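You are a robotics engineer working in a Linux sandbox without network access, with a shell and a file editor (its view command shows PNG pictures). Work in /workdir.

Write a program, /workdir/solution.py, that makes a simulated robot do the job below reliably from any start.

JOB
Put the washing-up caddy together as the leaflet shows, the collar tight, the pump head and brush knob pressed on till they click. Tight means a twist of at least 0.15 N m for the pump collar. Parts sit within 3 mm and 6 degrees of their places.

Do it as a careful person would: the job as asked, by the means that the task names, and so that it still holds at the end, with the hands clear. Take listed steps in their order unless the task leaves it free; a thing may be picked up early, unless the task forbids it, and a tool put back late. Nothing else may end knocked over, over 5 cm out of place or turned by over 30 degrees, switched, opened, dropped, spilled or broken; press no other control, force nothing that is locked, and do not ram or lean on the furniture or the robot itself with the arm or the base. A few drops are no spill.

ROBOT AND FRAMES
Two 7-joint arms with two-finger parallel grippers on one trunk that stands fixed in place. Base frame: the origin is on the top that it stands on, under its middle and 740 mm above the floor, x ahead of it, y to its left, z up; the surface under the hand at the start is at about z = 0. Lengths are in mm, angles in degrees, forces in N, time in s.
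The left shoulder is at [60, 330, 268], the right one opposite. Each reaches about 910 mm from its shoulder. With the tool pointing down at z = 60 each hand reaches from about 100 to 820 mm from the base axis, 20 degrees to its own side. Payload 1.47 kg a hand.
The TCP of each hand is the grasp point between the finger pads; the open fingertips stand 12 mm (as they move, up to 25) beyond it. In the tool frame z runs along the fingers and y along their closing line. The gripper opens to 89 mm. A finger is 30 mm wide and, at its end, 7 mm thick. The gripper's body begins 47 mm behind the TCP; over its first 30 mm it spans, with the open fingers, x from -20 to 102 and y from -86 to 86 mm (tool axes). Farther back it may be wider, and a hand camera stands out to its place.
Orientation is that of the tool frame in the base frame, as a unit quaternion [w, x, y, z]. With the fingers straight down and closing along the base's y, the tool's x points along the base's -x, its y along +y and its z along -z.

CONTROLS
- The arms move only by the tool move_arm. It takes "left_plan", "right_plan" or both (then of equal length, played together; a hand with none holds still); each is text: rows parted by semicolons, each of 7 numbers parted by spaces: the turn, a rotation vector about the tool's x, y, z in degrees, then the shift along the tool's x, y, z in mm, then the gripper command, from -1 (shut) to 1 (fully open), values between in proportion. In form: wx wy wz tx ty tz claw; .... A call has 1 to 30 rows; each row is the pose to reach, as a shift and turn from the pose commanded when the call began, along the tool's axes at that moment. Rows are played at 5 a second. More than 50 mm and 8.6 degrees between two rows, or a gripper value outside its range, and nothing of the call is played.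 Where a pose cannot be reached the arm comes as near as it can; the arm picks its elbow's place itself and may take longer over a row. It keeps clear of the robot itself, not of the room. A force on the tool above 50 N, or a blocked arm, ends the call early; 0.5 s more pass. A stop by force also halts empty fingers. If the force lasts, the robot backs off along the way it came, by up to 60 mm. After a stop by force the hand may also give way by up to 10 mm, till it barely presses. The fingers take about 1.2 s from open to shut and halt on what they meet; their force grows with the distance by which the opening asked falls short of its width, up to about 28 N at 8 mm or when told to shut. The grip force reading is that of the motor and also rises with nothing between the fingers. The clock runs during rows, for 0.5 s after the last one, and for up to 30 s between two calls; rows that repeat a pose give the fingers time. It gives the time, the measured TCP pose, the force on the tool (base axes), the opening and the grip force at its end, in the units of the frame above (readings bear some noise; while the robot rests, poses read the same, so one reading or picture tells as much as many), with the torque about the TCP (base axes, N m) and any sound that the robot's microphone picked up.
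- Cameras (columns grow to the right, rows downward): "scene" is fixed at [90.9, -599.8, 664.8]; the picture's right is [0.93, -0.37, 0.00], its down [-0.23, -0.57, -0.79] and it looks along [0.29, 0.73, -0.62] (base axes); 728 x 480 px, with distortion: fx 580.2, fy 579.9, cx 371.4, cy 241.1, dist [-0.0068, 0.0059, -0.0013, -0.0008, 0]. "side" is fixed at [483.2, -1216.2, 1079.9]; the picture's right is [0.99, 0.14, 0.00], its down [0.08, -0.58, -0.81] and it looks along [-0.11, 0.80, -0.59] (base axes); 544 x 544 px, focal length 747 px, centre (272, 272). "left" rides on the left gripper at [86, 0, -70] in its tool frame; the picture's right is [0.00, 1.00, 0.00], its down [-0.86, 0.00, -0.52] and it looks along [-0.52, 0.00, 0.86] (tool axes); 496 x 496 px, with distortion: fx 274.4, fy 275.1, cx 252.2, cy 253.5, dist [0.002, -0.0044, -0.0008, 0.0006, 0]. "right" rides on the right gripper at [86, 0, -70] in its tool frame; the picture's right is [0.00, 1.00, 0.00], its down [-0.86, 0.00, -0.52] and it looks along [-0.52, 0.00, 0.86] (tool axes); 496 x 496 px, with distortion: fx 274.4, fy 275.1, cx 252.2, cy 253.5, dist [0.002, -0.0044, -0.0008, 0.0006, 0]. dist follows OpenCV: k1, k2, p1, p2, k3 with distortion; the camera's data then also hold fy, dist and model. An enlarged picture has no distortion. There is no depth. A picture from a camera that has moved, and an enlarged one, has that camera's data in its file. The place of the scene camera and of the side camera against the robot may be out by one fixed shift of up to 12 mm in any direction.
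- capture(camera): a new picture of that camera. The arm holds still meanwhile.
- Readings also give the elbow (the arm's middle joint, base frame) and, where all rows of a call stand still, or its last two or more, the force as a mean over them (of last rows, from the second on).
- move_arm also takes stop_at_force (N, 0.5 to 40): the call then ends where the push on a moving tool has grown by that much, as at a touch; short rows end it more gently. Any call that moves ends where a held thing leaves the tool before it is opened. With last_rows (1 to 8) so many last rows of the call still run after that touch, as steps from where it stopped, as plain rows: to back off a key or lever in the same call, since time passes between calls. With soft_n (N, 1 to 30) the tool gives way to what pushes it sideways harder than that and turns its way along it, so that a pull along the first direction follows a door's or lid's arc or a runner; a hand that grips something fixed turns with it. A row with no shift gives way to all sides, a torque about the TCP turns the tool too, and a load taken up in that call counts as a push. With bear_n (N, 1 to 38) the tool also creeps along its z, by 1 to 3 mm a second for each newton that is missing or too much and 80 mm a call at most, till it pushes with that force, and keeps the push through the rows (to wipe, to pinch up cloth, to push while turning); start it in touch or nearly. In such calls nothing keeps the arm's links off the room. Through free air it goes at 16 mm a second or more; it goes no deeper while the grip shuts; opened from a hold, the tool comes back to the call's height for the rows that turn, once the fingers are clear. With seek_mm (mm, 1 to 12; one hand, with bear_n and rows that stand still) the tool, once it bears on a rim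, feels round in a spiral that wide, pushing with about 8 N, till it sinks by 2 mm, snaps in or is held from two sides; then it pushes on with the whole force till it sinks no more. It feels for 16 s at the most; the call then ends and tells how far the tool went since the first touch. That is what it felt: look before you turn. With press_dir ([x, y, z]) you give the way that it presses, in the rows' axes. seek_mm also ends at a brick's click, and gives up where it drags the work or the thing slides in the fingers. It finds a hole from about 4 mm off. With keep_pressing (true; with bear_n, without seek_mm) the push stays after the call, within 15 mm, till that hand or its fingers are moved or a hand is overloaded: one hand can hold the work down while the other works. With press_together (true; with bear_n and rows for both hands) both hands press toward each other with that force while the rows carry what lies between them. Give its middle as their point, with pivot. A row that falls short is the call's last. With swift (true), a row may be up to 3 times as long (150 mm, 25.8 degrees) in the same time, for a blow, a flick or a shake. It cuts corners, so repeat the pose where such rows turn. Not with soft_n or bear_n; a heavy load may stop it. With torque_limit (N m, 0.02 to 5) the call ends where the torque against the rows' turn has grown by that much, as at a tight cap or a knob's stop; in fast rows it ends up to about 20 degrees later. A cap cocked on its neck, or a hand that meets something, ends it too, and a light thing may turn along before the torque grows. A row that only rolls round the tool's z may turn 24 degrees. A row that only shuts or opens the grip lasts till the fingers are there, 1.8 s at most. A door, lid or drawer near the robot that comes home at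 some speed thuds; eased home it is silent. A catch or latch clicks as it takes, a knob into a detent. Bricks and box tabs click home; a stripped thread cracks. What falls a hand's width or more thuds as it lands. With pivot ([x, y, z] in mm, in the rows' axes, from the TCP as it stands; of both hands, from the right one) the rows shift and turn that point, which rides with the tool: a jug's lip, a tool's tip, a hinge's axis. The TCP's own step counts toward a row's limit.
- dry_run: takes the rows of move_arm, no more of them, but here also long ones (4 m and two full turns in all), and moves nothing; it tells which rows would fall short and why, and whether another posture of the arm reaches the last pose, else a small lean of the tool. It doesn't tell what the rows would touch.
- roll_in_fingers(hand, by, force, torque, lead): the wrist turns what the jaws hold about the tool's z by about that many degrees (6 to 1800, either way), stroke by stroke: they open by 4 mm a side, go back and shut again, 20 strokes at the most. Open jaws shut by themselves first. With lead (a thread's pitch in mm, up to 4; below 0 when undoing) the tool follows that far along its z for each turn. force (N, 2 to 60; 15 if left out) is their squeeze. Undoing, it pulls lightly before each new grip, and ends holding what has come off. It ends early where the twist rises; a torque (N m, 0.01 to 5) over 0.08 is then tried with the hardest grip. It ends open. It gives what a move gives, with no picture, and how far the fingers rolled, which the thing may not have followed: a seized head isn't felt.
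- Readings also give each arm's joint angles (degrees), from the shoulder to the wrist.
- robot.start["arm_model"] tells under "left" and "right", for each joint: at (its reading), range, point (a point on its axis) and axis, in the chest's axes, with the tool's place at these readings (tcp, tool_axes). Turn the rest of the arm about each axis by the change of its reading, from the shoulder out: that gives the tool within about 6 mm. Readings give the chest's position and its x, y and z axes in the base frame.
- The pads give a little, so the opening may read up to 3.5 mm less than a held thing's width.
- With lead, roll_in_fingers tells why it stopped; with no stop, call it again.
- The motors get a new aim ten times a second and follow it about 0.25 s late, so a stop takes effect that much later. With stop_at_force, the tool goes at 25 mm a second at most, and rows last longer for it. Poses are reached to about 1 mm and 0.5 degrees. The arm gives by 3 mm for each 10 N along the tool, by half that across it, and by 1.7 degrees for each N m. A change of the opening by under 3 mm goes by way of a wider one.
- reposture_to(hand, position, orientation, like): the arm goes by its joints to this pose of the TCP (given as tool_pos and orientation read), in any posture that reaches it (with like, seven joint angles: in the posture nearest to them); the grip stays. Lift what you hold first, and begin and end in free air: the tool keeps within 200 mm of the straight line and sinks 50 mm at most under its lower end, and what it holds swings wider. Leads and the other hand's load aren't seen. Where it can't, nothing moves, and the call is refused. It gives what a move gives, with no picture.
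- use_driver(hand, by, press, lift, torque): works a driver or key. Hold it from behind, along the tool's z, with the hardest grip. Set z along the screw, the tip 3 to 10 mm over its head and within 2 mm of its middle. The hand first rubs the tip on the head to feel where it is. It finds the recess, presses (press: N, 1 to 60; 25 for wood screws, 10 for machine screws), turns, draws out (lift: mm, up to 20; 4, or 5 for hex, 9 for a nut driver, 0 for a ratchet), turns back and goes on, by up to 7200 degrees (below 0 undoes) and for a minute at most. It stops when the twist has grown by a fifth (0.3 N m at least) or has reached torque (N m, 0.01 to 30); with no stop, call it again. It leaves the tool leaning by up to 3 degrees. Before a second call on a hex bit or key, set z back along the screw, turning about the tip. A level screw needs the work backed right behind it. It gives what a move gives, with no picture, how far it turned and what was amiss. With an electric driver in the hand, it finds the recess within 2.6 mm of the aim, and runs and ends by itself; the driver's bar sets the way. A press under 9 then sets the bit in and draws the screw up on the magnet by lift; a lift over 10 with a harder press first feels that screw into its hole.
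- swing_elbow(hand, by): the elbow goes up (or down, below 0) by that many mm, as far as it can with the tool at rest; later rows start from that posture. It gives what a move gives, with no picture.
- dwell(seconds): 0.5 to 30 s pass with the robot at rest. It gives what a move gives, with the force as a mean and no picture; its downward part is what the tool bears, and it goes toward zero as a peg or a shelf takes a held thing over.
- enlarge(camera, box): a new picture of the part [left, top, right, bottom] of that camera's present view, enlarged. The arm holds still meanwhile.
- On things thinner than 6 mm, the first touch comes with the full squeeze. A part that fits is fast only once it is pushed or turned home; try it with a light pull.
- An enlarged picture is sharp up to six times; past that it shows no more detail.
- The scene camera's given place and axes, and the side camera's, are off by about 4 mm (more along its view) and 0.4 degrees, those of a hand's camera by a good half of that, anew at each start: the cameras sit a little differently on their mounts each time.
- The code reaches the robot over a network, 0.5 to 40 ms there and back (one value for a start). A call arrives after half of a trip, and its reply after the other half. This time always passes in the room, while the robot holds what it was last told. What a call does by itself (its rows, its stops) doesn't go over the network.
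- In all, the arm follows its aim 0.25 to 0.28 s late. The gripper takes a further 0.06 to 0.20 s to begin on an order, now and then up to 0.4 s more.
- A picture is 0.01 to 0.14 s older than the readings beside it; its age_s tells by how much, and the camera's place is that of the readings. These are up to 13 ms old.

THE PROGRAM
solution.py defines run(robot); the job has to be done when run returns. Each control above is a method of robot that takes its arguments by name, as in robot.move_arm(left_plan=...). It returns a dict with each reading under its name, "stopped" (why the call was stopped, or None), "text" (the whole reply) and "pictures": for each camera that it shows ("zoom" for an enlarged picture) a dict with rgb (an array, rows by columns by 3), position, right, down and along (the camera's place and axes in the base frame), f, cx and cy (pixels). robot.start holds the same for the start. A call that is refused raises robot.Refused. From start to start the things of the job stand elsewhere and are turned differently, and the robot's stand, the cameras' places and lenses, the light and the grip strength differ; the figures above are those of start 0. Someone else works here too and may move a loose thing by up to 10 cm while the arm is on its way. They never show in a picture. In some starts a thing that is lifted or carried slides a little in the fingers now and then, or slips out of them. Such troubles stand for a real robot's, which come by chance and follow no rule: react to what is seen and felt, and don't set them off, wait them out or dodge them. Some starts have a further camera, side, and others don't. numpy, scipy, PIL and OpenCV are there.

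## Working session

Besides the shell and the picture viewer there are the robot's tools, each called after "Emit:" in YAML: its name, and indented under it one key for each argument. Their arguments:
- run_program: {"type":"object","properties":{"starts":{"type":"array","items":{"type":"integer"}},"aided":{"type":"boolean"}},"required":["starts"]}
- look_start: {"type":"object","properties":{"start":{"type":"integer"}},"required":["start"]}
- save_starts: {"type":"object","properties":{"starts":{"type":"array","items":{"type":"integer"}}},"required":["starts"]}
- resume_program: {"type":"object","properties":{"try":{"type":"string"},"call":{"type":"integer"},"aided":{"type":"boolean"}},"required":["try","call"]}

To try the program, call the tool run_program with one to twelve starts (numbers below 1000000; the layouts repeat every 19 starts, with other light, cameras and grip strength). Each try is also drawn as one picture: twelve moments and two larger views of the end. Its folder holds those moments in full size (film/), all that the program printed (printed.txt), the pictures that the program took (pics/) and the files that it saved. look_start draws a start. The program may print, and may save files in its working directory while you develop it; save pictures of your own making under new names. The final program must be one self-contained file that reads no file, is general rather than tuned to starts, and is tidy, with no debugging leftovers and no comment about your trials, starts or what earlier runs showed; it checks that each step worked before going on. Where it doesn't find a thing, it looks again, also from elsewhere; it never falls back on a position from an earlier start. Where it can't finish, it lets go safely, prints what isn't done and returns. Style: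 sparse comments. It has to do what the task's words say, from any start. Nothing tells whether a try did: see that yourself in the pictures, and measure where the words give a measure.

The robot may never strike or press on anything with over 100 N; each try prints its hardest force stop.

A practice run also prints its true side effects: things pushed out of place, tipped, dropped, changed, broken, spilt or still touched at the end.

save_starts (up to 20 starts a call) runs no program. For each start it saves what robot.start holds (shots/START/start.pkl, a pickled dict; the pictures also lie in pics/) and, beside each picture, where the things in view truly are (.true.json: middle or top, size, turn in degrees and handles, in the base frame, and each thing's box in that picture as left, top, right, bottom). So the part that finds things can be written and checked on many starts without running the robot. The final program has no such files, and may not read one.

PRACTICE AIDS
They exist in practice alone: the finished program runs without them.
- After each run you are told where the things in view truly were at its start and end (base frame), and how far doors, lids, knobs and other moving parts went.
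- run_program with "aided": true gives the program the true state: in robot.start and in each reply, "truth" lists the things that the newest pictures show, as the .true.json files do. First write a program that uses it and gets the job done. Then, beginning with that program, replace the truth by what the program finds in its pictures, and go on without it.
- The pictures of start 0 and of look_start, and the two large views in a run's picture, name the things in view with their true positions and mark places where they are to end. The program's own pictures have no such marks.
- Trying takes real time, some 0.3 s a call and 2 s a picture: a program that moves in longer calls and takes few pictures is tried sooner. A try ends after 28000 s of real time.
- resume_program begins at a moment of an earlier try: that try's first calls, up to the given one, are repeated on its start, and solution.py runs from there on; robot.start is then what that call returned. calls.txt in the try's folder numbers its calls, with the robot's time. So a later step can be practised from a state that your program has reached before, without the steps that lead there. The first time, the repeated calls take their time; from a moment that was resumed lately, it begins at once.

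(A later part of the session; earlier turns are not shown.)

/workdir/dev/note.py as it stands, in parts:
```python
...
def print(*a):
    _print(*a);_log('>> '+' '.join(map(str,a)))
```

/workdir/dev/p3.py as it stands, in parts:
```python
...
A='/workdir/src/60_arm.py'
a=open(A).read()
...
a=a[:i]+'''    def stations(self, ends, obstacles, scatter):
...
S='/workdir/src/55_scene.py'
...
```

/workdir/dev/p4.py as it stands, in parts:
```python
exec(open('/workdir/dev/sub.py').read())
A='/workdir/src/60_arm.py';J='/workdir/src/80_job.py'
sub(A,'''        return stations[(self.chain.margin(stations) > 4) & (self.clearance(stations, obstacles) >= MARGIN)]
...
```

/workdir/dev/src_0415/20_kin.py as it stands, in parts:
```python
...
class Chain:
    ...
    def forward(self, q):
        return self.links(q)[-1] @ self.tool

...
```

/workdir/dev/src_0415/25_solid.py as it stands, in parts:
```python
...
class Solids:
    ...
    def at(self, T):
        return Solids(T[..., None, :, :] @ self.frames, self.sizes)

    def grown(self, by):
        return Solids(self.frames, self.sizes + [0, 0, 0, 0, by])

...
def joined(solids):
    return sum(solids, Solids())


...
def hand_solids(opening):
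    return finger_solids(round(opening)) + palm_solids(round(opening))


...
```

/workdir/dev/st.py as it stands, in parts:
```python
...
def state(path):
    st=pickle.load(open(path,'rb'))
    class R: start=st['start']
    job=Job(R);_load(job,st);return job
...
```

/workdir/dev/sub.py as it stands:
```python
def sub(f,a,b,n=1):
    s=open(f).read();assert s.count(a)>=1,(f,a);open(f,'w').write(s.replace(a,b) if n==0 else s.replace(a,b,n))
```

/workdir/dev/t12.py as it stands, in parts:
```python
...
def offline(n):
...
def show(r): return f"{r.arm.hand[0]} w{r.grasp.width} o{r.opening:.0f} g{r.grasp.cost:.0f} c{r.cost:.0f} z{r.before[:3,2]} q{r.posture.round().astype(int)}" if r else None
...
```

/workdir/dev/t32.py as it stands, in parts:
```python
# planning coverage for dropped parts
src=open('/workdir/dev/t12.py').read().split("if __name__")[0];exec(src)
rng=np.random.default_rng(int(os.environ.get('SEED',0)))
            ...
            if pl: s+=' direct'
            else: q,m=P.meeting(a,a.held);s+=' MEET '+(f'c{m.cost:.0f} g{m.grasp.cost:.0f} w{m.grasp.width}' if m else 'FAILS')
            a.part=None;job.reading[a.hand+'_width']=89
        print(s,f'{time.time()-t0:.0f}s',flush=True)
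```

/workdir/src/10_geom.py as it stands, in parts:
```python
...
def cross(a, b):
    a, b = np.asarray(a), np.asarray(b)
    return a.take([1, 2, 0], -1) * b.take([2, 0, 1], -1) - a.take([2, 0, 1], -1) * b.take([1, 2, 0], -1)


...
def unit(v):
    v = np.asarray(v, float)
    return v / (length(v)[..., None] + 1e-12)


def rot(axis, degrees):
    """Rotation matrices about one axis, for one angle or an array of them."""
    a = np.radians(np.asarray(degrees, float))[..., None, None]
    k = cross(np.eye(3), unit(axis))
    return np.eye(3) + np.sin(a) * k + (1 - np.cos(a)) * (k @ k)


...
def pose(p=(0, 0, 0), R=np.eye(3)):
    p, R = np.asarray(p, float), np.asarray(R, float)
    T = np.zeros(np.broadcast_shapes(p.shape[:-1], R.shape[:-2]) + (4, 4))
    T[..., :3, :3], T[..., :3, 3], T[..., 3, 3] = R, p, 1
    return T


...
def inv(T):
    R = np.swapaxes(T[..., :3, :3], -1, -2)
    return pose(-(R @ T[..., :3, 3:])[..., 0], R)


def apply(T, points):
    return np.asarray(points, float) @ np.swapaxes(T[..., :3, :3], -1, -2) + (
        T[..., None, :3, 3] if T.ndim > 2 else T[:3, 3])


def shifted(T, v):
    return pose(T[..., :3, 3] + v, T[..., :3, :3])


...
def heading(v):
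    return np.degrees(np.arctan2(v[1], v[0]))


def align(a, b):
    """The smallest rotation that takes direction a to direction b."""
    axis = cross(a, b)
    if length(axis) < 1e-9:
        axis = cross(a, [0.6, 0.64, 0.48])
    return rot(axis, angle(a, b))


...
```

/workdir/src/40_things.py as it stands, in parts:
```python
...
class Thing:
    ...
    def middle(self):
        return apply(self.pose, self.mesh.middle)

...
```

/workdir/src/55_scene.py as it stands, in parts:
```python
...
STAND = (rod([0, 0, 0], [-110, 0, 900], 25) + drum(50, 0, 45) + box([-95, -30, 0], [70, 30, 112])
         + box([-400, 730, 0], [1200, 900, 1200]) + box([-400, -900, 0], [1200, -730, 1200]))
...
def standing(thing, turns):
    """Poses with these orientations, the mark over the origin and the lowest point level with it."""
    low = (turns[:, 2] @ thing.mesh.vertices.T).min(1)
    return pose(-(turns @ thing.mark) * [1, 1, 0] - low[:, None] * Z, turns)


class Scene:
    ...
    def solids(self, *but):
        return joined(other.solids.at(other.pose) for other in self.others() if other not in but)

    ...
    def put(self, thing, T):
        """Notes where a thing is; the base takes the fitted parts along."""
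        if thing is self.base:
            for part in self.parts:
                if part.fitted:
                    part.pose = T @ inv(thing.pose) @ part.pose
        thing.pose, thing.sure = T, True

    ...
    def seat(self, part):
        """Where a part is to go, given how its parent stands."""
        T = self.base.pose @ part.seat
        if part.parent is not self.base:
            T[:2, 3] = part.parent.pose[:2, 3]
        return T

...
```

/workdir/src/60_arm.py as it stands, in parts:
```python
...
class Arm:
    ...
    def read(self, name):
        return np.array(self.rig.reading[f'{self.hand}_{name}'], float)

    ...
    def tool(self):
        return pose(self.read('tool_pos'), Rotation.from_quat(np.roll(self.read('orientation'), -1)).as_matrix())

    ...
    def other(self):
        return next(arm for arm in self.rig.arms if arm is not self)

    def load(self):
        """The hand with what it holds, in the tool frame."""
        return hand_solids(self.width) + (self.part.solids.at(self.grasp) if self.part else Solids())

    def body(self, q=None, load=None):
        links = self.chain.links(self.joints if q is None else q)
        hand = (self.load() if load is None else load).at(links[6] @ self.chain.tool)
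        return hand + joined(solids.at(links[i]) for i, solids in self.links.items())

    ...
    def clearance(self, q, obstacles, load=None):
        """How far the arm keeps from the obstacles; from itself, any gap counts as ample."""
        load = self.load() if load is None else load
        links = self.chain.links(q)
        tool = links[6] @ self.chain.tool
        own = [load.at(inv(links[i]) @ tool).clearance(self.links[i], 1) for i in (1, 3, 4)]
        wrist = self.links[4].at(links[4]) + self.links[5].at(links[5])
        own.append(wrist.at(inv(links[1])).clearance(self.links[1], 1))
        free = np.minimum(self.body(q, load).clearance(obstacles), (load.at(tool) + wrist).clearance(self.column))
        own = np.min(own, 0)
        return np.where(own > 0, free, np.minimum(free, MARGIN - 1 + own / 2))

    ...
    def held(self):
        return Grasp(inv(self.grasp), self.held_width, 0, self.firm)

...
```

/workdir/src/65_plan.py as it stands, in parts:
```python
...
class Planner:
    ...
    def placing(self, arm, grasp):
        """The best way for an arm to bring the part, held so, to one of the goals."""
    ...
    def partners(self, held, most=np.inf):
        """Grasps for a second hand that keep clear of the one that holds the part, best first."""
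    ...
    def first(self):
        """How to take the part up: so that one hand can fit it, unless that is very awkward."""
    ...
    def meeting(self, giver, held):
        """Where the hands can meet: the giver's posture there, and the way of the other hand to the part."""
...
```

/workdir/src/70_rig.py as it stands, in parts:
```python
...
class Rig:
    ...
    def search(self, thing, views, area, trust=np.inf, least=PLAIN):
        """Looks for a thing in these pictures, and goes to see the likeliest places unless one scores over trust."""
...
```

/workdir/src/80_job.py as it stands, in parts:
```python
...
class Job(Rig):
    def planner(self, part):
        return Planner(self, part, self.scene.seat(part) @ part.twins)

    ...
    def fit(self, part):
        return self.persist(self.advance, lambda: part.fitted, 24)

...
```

```bash
cd /workdir && cat > dev/t42.py <<'E'
exec(open('/workdir/dev/st.py').read())
import re
job=state('runs/036_start63/s453.pkl');A={a.hand:a for a in job.arms}
ok={h:[] for h in A};bad={h:[] for h in A}
for f in glob.glob('runs/0[23]*/trace.txt'):
    for l in open(f):
        m=re.search(r'reposture_to hand=(\w+) like=\[(.*?)\]',l)
        if m: ok[m[1]].append(np.array(m[2].split(),float))
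for f in glob.glob('runs/0[23]*/notes.txt'):
    for l in open(f):
        m=re.search(r'refused (\w+) \[(.*?)\] (.*)',l)
        if m: bad[m[1]].append((f.split('/')[1],np.array(m[2].split(),float)))
def feats(a,q):
    links=a.chain.links(q);tool=links[6]@a.chain.tool;hand=hand_solids(60)
    wrist=a.links[4].at(links[4])+a.links[5].at(links[5])
    return np.stack([hand.at(inv(links[i])@tool).clearance(a.links[i],99) for i in (1,3,4)]+[wrist.at(inv(links[1])).clearance(a.links[1],99),hand.at(tool).clearance(a.column,99),wrist.clearance(a.column,99),a.body(q,hand).clearance(STAND,99),a.body(q,hand).clearance(a.other.column,99)],1)
print('hand-1 hand-3 hand-4 wrist-1 hand-col wrist-col stand othercol')
F=np.vstack([feats(A[h],np.array(ok[h])) for h in A])
print(np.percentile(F,[0,0.1,0.5,1,3],axis=0))
for h in A:
    q=np.array([x[1] for x in bad[h]]);G=feats(A[h],q);seen={}
    for (r,qq),g in zip(bad[h],G):
        seen[r]=seen.get(r,0)+1
        if seen[r]<=4: print(r,h,qq,g.round(),A[h].chain.forward(qq)[:3,3].round())
E
python dev/t42.py
```

```text
hand-1 hand-3 hand-4 wrist-1 hand-col wrist-col stand othercol
[[-4.1 22.8  4.3 -0.7 21.6 22.9 10.  52.9]
 [ 5.  76.  16.5 11.8 33.8 37.1 13.9 68.9]
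 [26.  99.  20.8 21.8 44.6 62.7 14.6 88.1]
 [41.  99.  20.8 28.4 57.7 73.7 14.6 99. ]
 [78.3 99.  20.8 36.5 88.3 94.2 27.1 99. ]]
032_start38 left [121. -81.  26. 125. -17.  91. -24.] [99. 99. 23. 55. 99. 99. 56. 99.] [-60. 260. 554.]
033_start46 left [  7.  -8.  74. 114.  -6.  71. -77.] [99. 99. 21. 54. 99. 99. 32. 99.] [ 155. -113.  262.]
033_start46 left [ 14.  -8.  60. 118.   0.  68. -36.] [99. 99. 21. 54. 99. 99. 74. 95.] [187. -95. 246.]
033_start46 left [ 14.  -8.  60. 118.   0.  68. -36.] [99. 99. 21. 54. 99. 99. 74. 95.] [187. -95. 246.]
036_start63 left [  19.  -73.   71.  171.    4.   42. -145.] [93. 99. 25. 18. 99. 82. 62. 99.] [287. 137. 214.]
036_start63 left [  19.  -73.   71.  171.    4.   42. -145.] [93. 99. 25. 18. 99. 82. 62. 99.] [287. 137. 214.]
036_start63 left [  19.  -73.   71.  171.    4.   42. -145.] [93. 99. 25. 18. 99. 82. 62. 99.] [287. 137. 214.]
036_start63 left [  20.  -69.   68.  170.    0.   42. -131.] [95. 99. 24. 20. 99. 82. 60. 99.] [283. 129. 210.]
034_start50 left [ -33.  -17.   35.  159. -158.  -50. -167.] [ 2. 99. 28. 36. 29. 75. 99. 99.] [176. 265. 107.]
034_start50 left [-13. -34.  33. 153. -74.   7. -50.] [99. 99. 21. 49. 99. 99. 99. 99.] [480. 164. 280.]
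034_start50 left [-13. -34.  33. 153. -74.   7. -50.] [99. 99. 21. 49. 99. 99. 99. 99.] [480. 164. 280.]
031_start31 left [ -63.  -23.   57.  158. -150.  -55.   -3.] [-2. 99. 28. 30. 40. 87. 99. 99.] [186. 273. 109.]
031_start31 left [ -63.  -23.   57.  158. -150.  -55.   -3.] [-2. 99. 28. 30. 40. 87. 99. 99.] [186. 273. 109.]
031_start31 left [ -63.  -23.   57.  158. -150.  -55.   -3.] [-2. 99. 28. 30. 40. 87. 99. 99.] [186. 273. 109.]
031_start31 left [ -63.  -23.   57.  158. -150.  -55.   -3.] [-2. 99. 28. 30. 40. 87. 99. 99.] [186. 273. 109.]
029_start16 left [-17. -31. -16. 166. 169. -45. -33.] [-1. 99. 25. 20. 14. 30. 99. 99.] [148. 407. 108.]
029_start16 left [-17. -31. -16. 166. 169. -45. -33.] [-1. 99. 25. 20. 14. 30. 99. 99.] [148. 407. 108.]
029_start16 left [-17. -31. -16. 166. 169. -45. -33.] [-1. 99. 25. 20. 14. 30. 99. 99.] [148. 407. 108.]
029_start16 left [-17. -31. -16. 166. 169. -45. -33.] [-1. 99. 25. 20. 14. 30. 99. 99.] [148. 407. 108.]
033_start48 left [ 81.  20.  -2. 109. -15.  88.  94.] [99. 99. 21. 52. 99. 99. 91. 79.] [196. -33. 134.]
033_start48 left [ 81.  20.  -2. 109. -15.  88.  94.] [99. 99. 21. 52. 99. 99. 91. 79.] [196. -33. 134.]
033_start48 left [ 81.  20.  -2. 109. -15.  88.  94.] [99. 99. 21. 52. 99. 99. 91. 79.] [196. -33. 134.]
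033_start48 left [ 81.  20.  -2. 109. -15.  88.  94.] [99. 99. 21. 52. 99. 99. 91. 79.] [196. -33. 134.]
033_start44 left [ 91.   7. -35. 139.  95. -12. -82.] [99. 99. 21. 55. 99. 99. 99. 99.] [430.  20. 138.]
033_start44 left [ 22. -10.  43. 146.   1.  -8.  60.] [99. 99. 21. 53. 99. 99. 99. 99.] [ 293. -152.  256.]
033_start49 left [  -7.  -37.  107.  103.  -12.   91. -123.] [99. 99. 21. 51. 99. 99. 21. 99.] [ 29. -92. 255.]
033_start49 left [  -7.  -37.  107.  103.  -12.   91. -123.] [99. 99. 21. 51. 99. 99. 21. 99.] [ 29. -92. 255.]
033_start49 left [ -10.  -39.  107.   94.  -11.   97. -126.] [99. 99. 21. 47. 99. 99. 40. 99.] [  15. -107.  292.]
033_start49 left [  -4.  -38.   99.   85.   -0.   97. -113.] [99. 99. 21. 43. 99. 99. 38. 99.] [ -57. -128.  343.]
030_start14 left [  1. -30.  13. 154. -59.  12. -45.] [99. 99. 21. 48. 99. 99. 99. 99.] [491. 215. 279.]
030_start14 left [-14. -31.  20. 156. -90. -11. -47.] [99. 99. 21. 47. 99. 99. 99. 99.] [458. 186. 250.]
030_start14 left [  1. -30.  13. 154. -59.  12. -45.] [99. 99. 21. 48. 99. 99. 99. 99.] [491. 215. 279.]
033_start45 left [  35.  -24.    7.  156. -102.  -19.   87.] [99. 99. 21. 47. 99. 99. 99. 99.] [240. -24. 214.]
036_start64 left [ 63. -24. -40. 154.  95.  -8. -63.] [99. 99. 21. 48. 99. 99. 99. 99.] [467. 233. 175.]
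036_start64 left [ 63. -24. -40. 154.  95.  -8. -63.] [99. 99. 21. 48. 99. 99. 99. 99.] [467. 233. 175.]
036_start64 left [ 54. -19. -24. 146.  46.  24.  17.] [99. 99. 25. 53. 99. 99. 99. 99.] [444.  67. 237.]
035_start59 left [ -9. -11.  11. 156. -48. -13.  61.] [99. 99. 21. 47. 99. 99. 99. 99.] [511. 222. 191.]
035_start59 left [ -9. -11.  11. 156. -48. -13.  61.] [99. 99. 21. 47. 99. 99. 99. 99.] [511. 222. 191.]
035_start59 left [-10.  15.  22. 143. -96. -75. 159.] [99. 99. 24. 54. 99. 99. 99. 99.] [302.  20. 278.]
035_start59 left [ -8.   2.  15. 149. -71. -44. 109.] [99. 99. 23. 51. 99. 99. 99. 99.] [452.  66. 226.]
032_start43 left [ 56.  45.  49. 111. -86. 134.  72.] [99. 99. 23. 53. 99. 99. 18. 74.] [256. -75. 204.]
032_start43 left [ 54.  41.  38. 113. -89. 139.  84.] [99. 96. 20. 53. 99. 99. 57. 90.] [327. -28. 251.]
032_start43 left [ 56.  45.  49. 111. -72. 148.  72.] [99. 68. 15. 53. 99. 99. 15. 89.] [233.  -6. 241.]
032_start43 left [ 54.  41.  38. 113. -82. 146.  84.] [99. 73. 15. 53. 99. 99. 53. 99.] [309.   5. 267.]
034_start52 left [ 24. -24.  18. 150. -57.  15.  12.] [99. 99. 26. 51. 99. 99. 99. 99.] [407.  24. 261.]
030_start12 left [-95.   8.  91. 164.  84.  83.   2.] [99. 99. 27. 40. 99. 99. 99. 99.] [304.  97. 179.]
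030_start12 left [-95.   8.  91. 164.  84.  83.   2.] [99. 99. 27. 40. 99. 99. 99. 99.] [304.  97. 179.]
030_start12 left [-95.   8.  91. 164.  84.  83.   2.] [99. 99. 27. 40. 99. 99. 99. 99.] [304.  97. 179.]
030_start12 left [-89.   6.  84. 161.  83.  84.   4.] [99. 99. 27. 43. 99. 99. 99. 99.] [322. 106. 180.]
032_start38 right [ -1. -36.  53. 174. -58. -37. -53.] [84. 99. 23. 16. 99. 67. 41. 99.] [198.   7. 144.]
032_start38 right [ -1. -36.  53. 174. -58. -37. -53.] [84. 99. 23. 16. 99. 67. 41. 99.] [198.   7. 144.]
032_start38 right [ -1. -36.  53. 174. -58. -37. -53.] [84. 99. 23. 16. 99. 67. 41. 99.] [198.   7. 144.]
032_start38 right [ -1. -36.  53. 174. -58. -37. -53.] [84. 99. 23. 16. 99. 67. 41. 99.] [198.   7. 144.]
034_start50 right [ 54. -40. -14. 153.  49.  19. -43.] [99. 99. 21. 49. 99. 99. 99. 99.] [381. -37. 351.]
034_start50 right [ 54. -42. -22. 152.  74.  -3. -68.] [99. 99. 21. 50. 99. 99. 99. 99.] [ 475. -160.  375.]
031_start31 right [ 54. -40. -14. 153.  49.  19. -43.] [99. 99. 21. 49. 99. 99. 99. 99.] [381. -37. 351.]
031_start31 right [ 54. -42. -22. 152.  74.  -3. -68.] [99. 99. 21. 50. 99. 99. 99. 99.] [ 475. -160.  375.]
026_start3 right [ 74. -67.   2. 115.  18.  87. -78.] [99. 99. 21. 54. 99. 99. 79. 99.] [  23. -140.  603.]
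032_start40 right [  48.  -24.  -16.  163.  -32.   12. -112.] [99. 99. 21. 41. 99. 99. 99. 99.] [376. -93. 165.]
032_start40 right [  39.  -23.   -3.  163.  -64.    0. -122.] [99. 99. 21. 41. 99. 99. 99. 99.] [339. -38. 179.]
033_start48 right [145. -84.  10. 133. 157. -70. 151.] [99. 99. 22. 56. 99. 99. 99. 99.] [  24. -227.  478.]
033_start48 right [118. -69.   6. 142. 124. -38.  74.] [99. 99. 23. 54. 99. 99. 82. 99.] [ 76. -59. 542.]
033_start48 right [116. -69.   6. 141. 127. -37.  72.] [99. 99. 23. 55. 99. 99. 81. 99.] [ 76. -60. 543.]
033_start48 right [116. -69.   6. 141. 127. -37.  72.] [99. 99. 23. 55. 99. 99. 81. 99.] [ 76. -60. 543.]
030_start17 right [-22. -64.  -4. 157.  35. 110.  62.] [10. 99. 21. 46. 38. 99. 99. 99.] [ 194. -229.  302.]
030_start17 right [-22. -64.  -4. 157.  35. 110.  62.] [10. 99. 21. 46. 38. 99. 99. 99.] [ 194. -229.  302.]
030_start17 right [-22. -64.  -4. 157.  35. 110.  62.] [10. 99. 21. 46. 38. 99. 99. 99.] [ 194. -229.  302.]
031_start11 right [104. -60.  19. 119. -49. 140. -57.] [99. 99. 23. 55. 99. 99. 91. 99.] [ 148. -308.  546.]
036_start62 right [ 74. -69.  45. 176.  44.  89. -24.] [22. 99. 23.  1. 42. 24. 64. 99.] [ -23. -224.   96.]
036_start62 right [ 74. -69.  45. 176.  44.  89. -24.] [22. 99. 23.  1. 42. 24. 64. 99.] [ -23. -224.   96.]
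036_start62 right [ 74. -69.  45. 176.  44.  89. -24.] [22. 99. 23.  1. 42. 24. 64. 99.] [ -23. -224.   96.]
036_start64 right [ 17. -65.  63. 172. -10.  83.  10.] [33. 99. 27. 24. 47. 73. 99. 99.] [ 232. -332.  213.]
036_start64 right [ 17. -65.  63. 172. -10.  83.  10.] [33. 99. 27. 24. 47. 73. 99. 99.] [ 232. -332.  213.]
036_start64 right [ 25. -61.  57. 172. -16.  79.   9.] [46. 99. 28. 27. 62. 77. 99. 99.] [ 248. -301.  213.]
021_start3 right [ 58.  32.  22.  82. -11. 103.   2.] [99. 99. 27. 42. 99. 99. 99. 95.] [198. 111. 189.]
021_start3 right [ 58.  32.  22.  82. -11. 103.   2.] [99. 99. 27. 42. 99. 99. 99. 95.] [198. 111. 189.]
021_start3 right [ 58.  32.  22.  82. -11. 103.   2.] [99. 99. 27. 42. 99. 99. 99. 95.] [198. 111. 189.]
032_start43 right [ 35.  16.   9. 117. -72. -27. -17.] [99. 99. 27. 54. 99. 99. 99. 99.] [382. 213. 282.]
032_start43 right [ 54. -41.   3. 153. -22.  19. -22.] [99. 99. 24. 49. 99. 99. 99. 99.] [299.  28. 363.]
029_start18 right [ -4. -54.  -2. 103.  -7. 115.  35.] [99. 99. 22. 51. 99. 99. 99. 99.] [ 197. -382.  550.]
029_start18 right [  -1.   31. -148.  150.  -54.  145.   36.] [86. 99. 16. 51. 95. 99. 99. 99.] [ -34. -246.  457.]
029_start18 right [  -6.   33. -162.  176.  -69.  155.    6.] [18. 69. 15. 26. 34. 52. 99. 99.] [  48. -198.  456.]
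029_start18 right [  -6.   33. -162.  176.  -69.  155.    6.] [18. 69. 15. 26. 34. 52. 99. 99.] [  48. -198.  456.]
030_start12 right [ 52. -39. -14. 153.  50.  20. -45.] [99. 99. 21. 49. 99. 99. 99. 99.] [388. -46. 342.]
030_start12 right [ 52. -40. -21. 152.  75.  -2. -70.] [99. 99. 21. 50. 99. 99. 99. 99.] [ 477. -162.  362.]
```

```bash
cd /workdir && cat dev/t12.py dev/sub.py && python - <<'E'
exec(open('/workdir/dev/sub.py').read())
sub('src/60_arm.py','''        own = [load.at(inv(links[i]) @ tool).clearance(self.links[i], 1) for i in (1, 3, 4)]
        wrist = self.links[4].at(links[4]) + self.links[5].at(links[5])
        own.append(wrist.at(inv(links[1])).clearance(self.links[1], 1))
        free = np.minimum(self.body(q, load).clearance(obstacles), (load.at(tool) + wrist).clearance(self.column))
        own = np.min(own, 0)
''','''        end = load.at(tool) + self.links[4].at(links[4]) + self.links[5].at(links[5])
        own = np.min([end.at(inv(links[1])).clearance(self.links[1].grown(26), 1)]
                     + [load.at(inv(links[i]) @ tool).clearance(self.links[i], 1) for i in (3, 4)], 0)
        free = np.minimum(self.body(q, load).clearance(obstacles), end.clearance(self.column))
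''')
E
python dev/t41.py | head -6
```

```text
# offline planner test on true layouts
exec(open('/workdir/dev/env.py').read())
for f in sorted(glob.glob('/workdir/src/[6-8]*.py')): exec(compile(open(f).read(),f,'exec'))
def note(*a,**k): pass
def true_pose(th,t):
    c=np.array(t['centre'],float);R=rot(Z,t['yaw'])
    if t['tilt']==180: R=R@rot(X,180)
    return pose(c-R@th.mesh.middle,R)
def offline(n):
    class R: start=pickle.load(open(f'/workdir/shots/{n%19}/start.pkl','rb'))
    job=Job(R);S=job.scene;t=truth(n%19)
    for a in job.arms: setq(job,a,a.home)
    for th in (*S.fixtures,*S.parts):
        if NAMES[th.name] in t: S.put(th,true_pose(th,t[NAMES[th.name]]))
    if os.path.exists(f'/workdir/runs/016_start{n}'):
        V=survey(n);S.find_cloths(V)
        for th in S.parts:
            tr=t.get(NAMES[th.name])
            if tr and tr['tilt'] not in(0,1,180):
                th.sure=False;f=S.scan(th,V,square(np.array(tr['centre']),15),any_way=tr['tilt']!=90)[0];S.put(th,f[1]);print('  ',th.name,'tilt',angle(f[1][:3,2],Z),f[0])
    return job
def setq(job,a,q):
    T=a.chain.forward(q);job.reading=dict(job.reading);job.reading[a.hand+'_joint angles']=q;job.reading[a.hand+'_tool_pos']=T[:3,3];job.reading[a.hand+'_orientation']=np.roll(Rotation.from_matrix(T[:3,:3]).as_quat(),1)
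def show(r): return f"{r.arm.hand[0]} w{r.grasp.width} o{r.opening:.0f} g{r.grasp.cost:.0f} c{r.cost:.0f} z{r.before[:3,2]} q{r.posture.round().astype(int)}" if r else None
if __name__=='__main__':
  for n in map(int,sys.argv[1:]):
    job=offline(n);S=job.scene;print('start',n)
    for part in S.parts[:int(os.environ.get('N',8))]:
        if not part.sure: continue
        t0=time.time();P=job.planner(part);r=P.first();s=''
        s=f'  {part.name:10s} {len(grasps(part))} {s} {show(r)} tcp{r.grasp.tool[:3,3] if r else None}'
        if r:
            a=r.arm;job.reading[a.hand+'_width']=r.grasp.width;a.part=part;a.grasp=inv(r.grasp.tool);a.held_width=r.grasp.width;a.firm=r.grasp.firm;part.sure=False
            pl=a.firm and P.placing(a,a.held)
            if pl: s+=f' | {show(pl)}'
            else:
                q,m=P.meeting(a,a.held);s+=f'\n       meet {show(m)} '+(f'{m.before[:3,3]} tcp{m.grasp.tool[:3,3]}' if m else '')
            a.part=None;job.reading[a.hand+'_width']=89
        part.pose=S.seat(part);part.sure=True;S.fit(part)
        print(s,f'{time.time()-t0:.1f}s')
def sub(f,a,b,n=1):
    s=open(f).read();assert s.count(a)>=1,(f,a);open(f,'w').write(s.replace(a,b) if n==0 else s.replace(a,b,n))
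rail True [ 27.9  -0.6  27.4 143.9   0.6  36.7 118.7] [[  -0.    -1.    -0.     0. ]
 [   0.     0.     1.  -122.7]
 [  -1.     0.     0.    22.2]
 [   0.     0.     0.     1. ]] [360.2  84.4  -0. ] 94.0473345792508
None
meet None None
```

```bash
cd /workdir && cat > dev/t43.py <<'E'
# planning coverage for dropped parts that have rolled up to something
src=open('/workdir/dev/t12.py').read().split("if __name__")[0];exec(src)
from scipy.spatial import ConvexHull
def settle(part,up):
    V=part.mesh.vertices;H=ConvexHull(V);n=-H.equations[:,:3]
    return n[np.argmax(n@unit(up))]
def cases(idx,reps,seed=0):
  rng=np.random.default_rng(seed+idx)
  for rep in range(reps):
    n=int(rng.integers(19));job=offline(n);S=job.scene
    for p in S.parts[:idx]: p.pose=S.seat(p);p.sure=True;S.fit(p)
    part=S.parts[idx]
    for up,sink in part.rests:
        if sink: continue
        u=settle(part,up);part.sure=False
        hard=S.solids()+S.cloths+joined(a.column for a in job.arms)+STAND
        while True:
            wall=[S.base,S.base,*S.packings][rng.integers(4)];side=90*rng.integers(4)
            out=wall.pose[:3,:3]@rot(Z,side)@X
            R=align(u,Z);h=heading(R[:,2])
            yaw=heading(out)+90+180*rng.integers(2)-h+rng.normal(0,8) if (abs(u[2])<0.9 and not part.period) else rng.uniform(0,360)
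            T=standing(part,(rot(Z,yaw)@R)[None])[0]
            T=shifted(T,wall.pose[:3,3]*[1,1,0]+cross(Z,out)*rng.uniform(-80,80))
            way=shifted(T,np.arange(0,260,1.0)[:,None]*out)
            k=np.argmax(part.solids.at(way).clearance(wall.solids.at(wall.pose),5)>0.3);T=way[k]
            m=apply(T,part.mesh.middle)
            if k and part.solids.at(T).clearance(hard)>0 and 130<m[0]<520 and abs(m[1])<400: break
        S.put(part,T)
        yield job,part,f'{part.name:10s} L{n} {wall.name[:4]} up{u} at{part.middle[:2].round()}'
if __name__=='__main__':
 for idx in map(int,sys.argv[1:]):
  for job,part,s in cases(idx,int(os.environ.get('R',3)),int(os.environ.get('SEED',0))):
        t0=time.time();P=job.planner(part);r=P.first()
        s+=f' {show(r)}'
        if r:
            a=r.arm;job.reading[a.hand+'_width']=r.grasp.width;a.part=part;a.grasp=inv(r.grasp.tool);a.held_width=r.grasp.width;a.firm=r.grasp.firm;part.sure=False
            pl=a.firm and P.placing(a,a.held)
            if pl: s+=' direct'
            else: q,m=P.meeting(a,a.held);s+=' MEET '+(f'c{m.cost:.0f} g{m.grasp.cost:.0f} w{m.grasp.width}' if m else 'FAILS')
            a.part=None;job.reading[a.hand+'_width']=89
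        print(s,f'{time.time()-t0:.0f}s',flush=True)
E
(R=6 timeout 560 python dev/t43.py 1 2 6 > v/c1.txt 2>&1 &) ; R=3 timeout 560 python dev/t43.py 0 3 5 4 7 > v/c2.txt 2>&1; sleep 5; grep -v tilt v/c1.txt v/c2.txt | cut -d: -f2- | sed 's/ z\[[^]]*\] q\[[^]]*\]//'
```

```text
pump       L8 pump up[0.99 0.13 0.1 ] at[254.  59.] l w14.8 o22 g100 c85 MEET c146 g2 w12.1 2s
pump       L4 base up[0.99 0.13 0.1 ] at[195. -41.] None 2s
pump       L12 pump up[0.99 0.13 0.1 ] at[256.  78.] None 3s
pump       L15 base up[0.99 0.13 0.1 ] at[179.  55.] None 2s
pump       L18 base up[0.99 0.13 0.1 ] at[192.  99.] None 2s
pump       L5 pump up[0.99 0.13 0.1 ] at[234. 299.] None 2s
collar     L15 base up[-0. -0.  1.] at[376. -20.] r w32.2 o46 g5 c42 direct 0s
collar     L15 base up[ 0.  0. -1.] at[260.  84.] r w32.2 o46 g143 c101 MEET c208 g56 w32.2 4s
collar     L15 pump up[0.99 0.13 0.  ] at[178. 245.] l w32.2 o46 g87 c153 direct 7s
collar     L5 pump up[-0. -0.  1.] at[482. 247.] l w32.2 o46 g21 c56 direct 1s
collar     L5 base up[ 0.  0. -1.] at[323.  73.] l w32.2 o46 g143 c96 MEET c177 g56 w32.2 4s
collar     L5 base up[0.99 0.13 0.  ] at[386. -35.] None 5s
collar     L6 base up[-0. -0.  1.] at[414. -47.] r w32.2 o46 g24 c69 direct 2s
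collar     L6 pump up[ 0.  0. -1.] at[162. 358.] l w32.2 o46 g140 c225 MEET c192 g13 w32.2 8s
collar     L6 rail up[0.99 0.13 0.  ] at[ 334. -251.] None 4s
collar     L16 rail up[-0. -0.  1.] at[339.  -9.] l w32.2 o46 g14 c53 direct 1s
collar     L16 base up[ 0.  0. -1.] at[415.  37.] l w32.2 o46 g139 c99 MEET c188 g49 w32.2 5s
collar     L16 base up[0.99 0.13 0.  ] at[327. 158.] None 4s
collar     L13 base up[-0. -0.  1.] at[297.   3.] l w32.2 o46 g14 c52 direct 1s
collar     L13 rail up[ 0.  0. -1.] at[ 379. -117.] r w32.2 o46 g139 c100 MEET c165 g71 w32.2 4s
collar     L13 base up[0.99 0.13 0.  ] at[347. -89.] None 5s
collar     L3 base up[-0. -0.  1.] at[399.  39.] l w32.2 o46 g5 c43 direct 0s
collar     L3 base up[ 0.  0. -1.] at[390. -16.] r w32.2 o46 g143 c95 MEET c174 g55 w32.2 4s
collar     L3 pump up[0.99 0.13 0.  ] at[304. 325.] l w32.2 o46 g79 c139 direct 3s
knob       L8 pump up[-0. -0.  1.] at[398. 276.] l w36 o50 g0 c22 direct 0s
knob       L8 base up[0.95 0.13 0.28] at[185. -21.] None 6s
knob       L8 pump up[ 0.99 -0.13 -0.  ] at[246.  98.] r w36 o50 g69 c129 direct 2s
knob       L8 pump up[ 0.82 -0.11 -0.56] at[247. 221.] l w36 o50 g100 c81 MEET c183 g0 w36 3s
knob       L8 rail up[ 0.  0. -1.] at[ 307. -209.] l w36 o50 g126 c38 MEET FAILS 3s
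knob       L16 rail up[-0. -0.  1.] at[ 308. -212.] l w36 o50 g9 c37 direct 1s
knob       L16 rail up[0.95 0.13 0.28] at[ 184. -154.] l w36 o50 g100 c175 direct 4s
knob       L16 pump up[ 0.99 -0.13 -0.  ] at[369. 265.] l w36 o50 g70 c115 direct 1s
knob       L16 base up[ 0.82 -0.11 -0.56] at[337. 162.] l w26 o40 g124 c103 MEET c198 g0 w36 3s
knob       L16 base up[ 0.  0. -1.] at[206.  93.] r w36 o50 g126 c24 MEET FAILS 4s
knob       L10 rail up[-0. -0.  1.] at[ 193. -100.] r w36 o50 g19 c53 direct 4s
knob       L10 base up[0.95 0.13 0.28] at[184. 203.] None 7s
knob       L10 base up[ 0.99 -0.13 -0.  ] at[277. 195.] None 6s
knob       L10 pump up[ 0.82 -0.11 -0.56] at[218. 318.] r w26 o40 g124 c76 MEET c153 g0 w36 3s
knob       L10 rail up[ 0.  0. -1.] at[ 457. -177.] l w36 o50 g126 c46 MEET c418 g0 w36 3s
knob       L4 base up[-0. -0.  1.] at[271.  90.] l w36 o50 g9 c37 direct 1s
knob       L4 rail up[0.95 0.13 0.28] at[ 477. -217.] r w36 o50 g96 c79 MEET FAILS 5s
knob       L4 pump up[ 0.99 -0.13 -0.  ] at[222. 258.] l w36 o50 g79 c146 direct 3s
knob       L4 rail up[ 0.82 -0.11 -0.56] at[ 476. -225.] r w26 o33 g109 c87 MEET c170 g0 w36 3s
knob       L4 pump up[ 0.  0. -1.] at[477. 329.] l w36 o50 g126 c36 MEET FAILS 2s
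knob       L2 rail up[-0. -0.  1.] at[ 456. -223.] r w36 o50 g9 c54 direct 1s
bottle     L16 rail up[-0. -0.  1.] at[ 170. -163.] l w51.4 o65 g9 c39 direct 2s
bottle     L16 rail up[ 1. -0. -0.] at[ 472. -186.] r w51.4 o65 g68 c26 MEET c178 g0 w51.4 2s
bottle     L8 rail up[-0. -0.  1.] at[ 460. -255.] r w51.4 o65 g0 c37 direct 0s
bottle     L8 pump up[ 1. -0. -0.] at[211. 198.] l w51.4 o65 g68 c72 MEET c138 g0 w51.4 2s
bottle     L12 pump up[-0. -0.  1.] at[442. 143.] l w51.4 o65 g0 c26 direct 0s
bottle     L12 pump up[ 1. -0. -0.] at[437. 229.] r w51.4 o65 g60 c103 direct 1s
pump head  L15 base up[-0. -0.  1.] at[356.  47.] None 5s
pump head  L15 base up[-0. -0. -1.] at[361.  48.] l w16.9 o31 g172 c81 MEET c350 g6 w22 3s
pump head  L15 base up[-0.27  0.96 -0.  ] at[270.  91.] l w16.9 o24 g100 c89 MEET c174 g6 w22 5s
pump head  L15 base up[-0.29  0.93  0.21] at[216.  66.] None 5s
pump head  L15 pump up[-0.27 -0.96  0.  ] at[172. 234.] l w4.9 o19 g149 c189 MEET c167 g17 w22 3s
pump head  L15 base up[-0.29 -0.93  0.21] at[336. -41.] l w16.9 o31 g102 c111 MEET c165 g43 w22 3s
pump head  L5 rail up[-0. -0.  1.] at[ 467. -187.] r w22 o36 g20 c65 direct 1s
pump head  L5 pump up[-0. -0. -1.] at[312. 326.] l w16.9 o31 g165 c64 MEET c346 g0 w22 3s
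pump head  L5 base up[-0.27  0.96 -0.  ] at[248.  98.] None 4s
pump head  L5 rail up[-0.29  0.93  0.21] at[ 308. -363.] None 4s
pump head  L5 base up[-0.27 -0.96  0.  ] at[349.  34.] None 5s
pump head  L5 base up[-0.29 -0.93  0.21] at[335.  51.] l w16.9 o31 g102 c112 MEET c165 g43 w22 3s
pump head  L6 rail up[-0. -0.  1.] at[ 403. -170.] None 5s
pump head  L6 base up[-0. -0. -1.] at[430. 115.] l w16.9 o31 g172 c78 MEET c270 g6 w22 4s
pump head  L6 base up[-0.27  0.96 -0.  ] at[439.  49.] l w16.9 o24 g118 c110 MEET c173 g6 w22 5s
pump head  L6 pump up[-0.29  0.93  0.21] at[160. 323.] None 4s
pump head  L6 rail up[-0.27 -0.96  0.  ] at[ 404. -207.] r w4.9 o19 g122 c111 MEET c177 g17 w22 3s
pump head  L6 base up[-0.29 -0.93  0.21] at[430. 102.] None 4s
brush head L12 rail up[-0. -0.  1.] at[ 155. -306.] l w47 o61 g46 c167 direct 4s
brush head L12 base up[ 0.99  0.13 -0.05] at[ 306. -190.] None 2s
brush head L12 pump up[ 0.46  0.06 -0.89] at[432. 178.] l w47 o61 g128 c43 MEET c194 g9 w47 1s
brush head L12 rail up[-0. -0.  1.] at[ 429. -381.] r w47 o61 g16 c53 direct 1s
brush head L12 rail up[ 0.99  0.13 -0.05] at[ 157. -354.] None 1s
brush head L12 pump up[ 0.46  0.06 -0.89] at[330. 282.] l w47 o61 g128 c56 MEET c211 g0 w47 1s
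brush head L2 base up[-0. -0.  1.] at[405.  39.] r w47 o61 g0 c39 direct 0s
brush head L2 pump up[ 0.99  0.13 -0.05] at[180. 191.] l w47 o61 g93 c162 direct 2s
brush head L2 pump up[ 0.46  0.06 -0.89] at[399. 337.] l w47 o61 g128 c43 MEET c235 g0 w47 1s
grate      L13 rail up[0. 0. 1.] at[ 210. -131.] l w2.6 o17 g32 c67 direct 2s
grate      L13 pump up[-0.  0. -1.] at[508. 321.] l w2.6 o17 g134 c49 MEET c251 g32 w2.6 2s
grate      L13 base up[ 0.    0.96 -0.27] at[471. -13.] l w2.6 o17 g103 c90 MEET c150 g47 w2.6 6s
grate      L13 rail up[ 0.98 -0.   -0.2 ] at[ 317. -329.] r w60 o74 g119 c87 MEET c174 g25 w2.6 2s
grate      L14 pump up[0. 0. 1.] at[203. 354.] l w2.6 o17 g34 c83 direct 3s
grate      L14 base up[-0.  0. -1.] at[416. 151.] l w2.6 o17 g136 c54 MEET c391 g28 w2.6 2s
grate      L14 rail up[ 0.    0.96 -0.27] at[ 478. -174.] r w2.6 o17 g90 c78 MEET c129 g25 w2.6 3s
grate      L14 base up[ 0.98 -0.   -0.2 ] at[413.  76.] r w60 o74 g119 c90 MEET c181 g25 w2.6 2s
grate      L9 base up[0. 0. 1.] at[ 161. -153.] l w2.6 o17 g30 c97 direct 3s
grate      L9 base up[-0.  0. -1.] at[223.  39.] l w2.6 o17 g134 c51 MEET c401 g32 w2.6 2s
grate      L9 pump up[ 0.    0.96 -0.27] at[476. 181.] l w2.6 o17 g95 c161 direct 1s
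grate      L9 pump up[ 0.98 -0.   -0.2 ] at[205. 141.] r w60 o74 g119 c88 MEET c156 g25 w2.6 2s
rail       L17 base up[ 1. -0.  0.] at[236. 101.] r w6 o20 g81 c169 direct 7s
rail       L15 rail up[ 1. -0.  0.] at[ 481. -269.] r w6 o20 g81 c134 direct 4s
rail       L18 rail up[ 1. -0.  0.] at[ 257. -398.] r w6 o20 g96 c59 MEET c118 g0 w6 10s
```

```bash
cd /workdir && cat > dev/t44.py <<'E'
src=open('/workdir/dev/t43.py').read().split("if __name__=='__main__':\n for idx")[0];exec(src)
for k,(job,part,s) in enumerate(cases(6,4)):
    if k not in (4,9,16,19): continue
    P=job.planner(part);r=P.first();print(s,show(r))
    a=r.arm;job.reading[a.hand+'_width']=r.grasp.width;a.part=part;a.grasp=inv(r.grasp.tool);a.held_width=r.grasp.width;a.firm=r.grasp.firm;part.sure=False
    print('held',a.held.tool[:3,3],a.held.tool[:3,2],a.held.tool[:3,1])
    for g in itertools.islice(P.partners(a.held),10):
        print('   ',round(g.cost),g.width,g.tool[:3,3],g.tool[:3,2],g.tool[:3,1],bool(P.placing(a.other,g)))
    print(P.meeting(a,a.held)[0])
E
python dev/t44.py | grep -v tilt; git diff --no-index dev/src_0415/60_arm.py src/60_arm.py | head -5
```

```text
knob       L8 rail up[ 0.  0. -1.] at[ 307. -209.] l w36 o50 g126 c38 z[ 0.  0. -1.] q[ 61  31   6  96  -4  53 -28]
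held [-0.    0.    5.24] [ 0. -0.  1.] [-0.26 -0.97  0.  ]
None
knob       L16 base up[ 0.  0. -1.] at[206.  93.] r w36 o50 g126 c24 z[-0. -0. -1.] q[  77    7   -7  132    1   42 -118]
held [0.   0.   5.24] [-0. -0.  1.] [-0.97  0.26  0.  ]
None
knob       L4 rail up[0.95 0.13 0.28] at[ 477. -217.] r w36 o50 g96 c79 z[-0.37  0.04 -0.93] q[  7  24   6 105   4  72 -68]
held [23.05 -6.18 17.51] [-0.93  0.25 -0.26] [-0.26 -0.97 -0.  ]
None
knob       L4 pump up[ 0.  0. -1.] at[477. 329.] l w36 o50 g126 c36 z[-0.  0. -1.] q[-46   2  46 138  -3  40   2]
held [-0.   -0.    5.24] [0. 0. 1.] [ 0.26 -0.97  0.  ]
Nonebash: git: command not found
```

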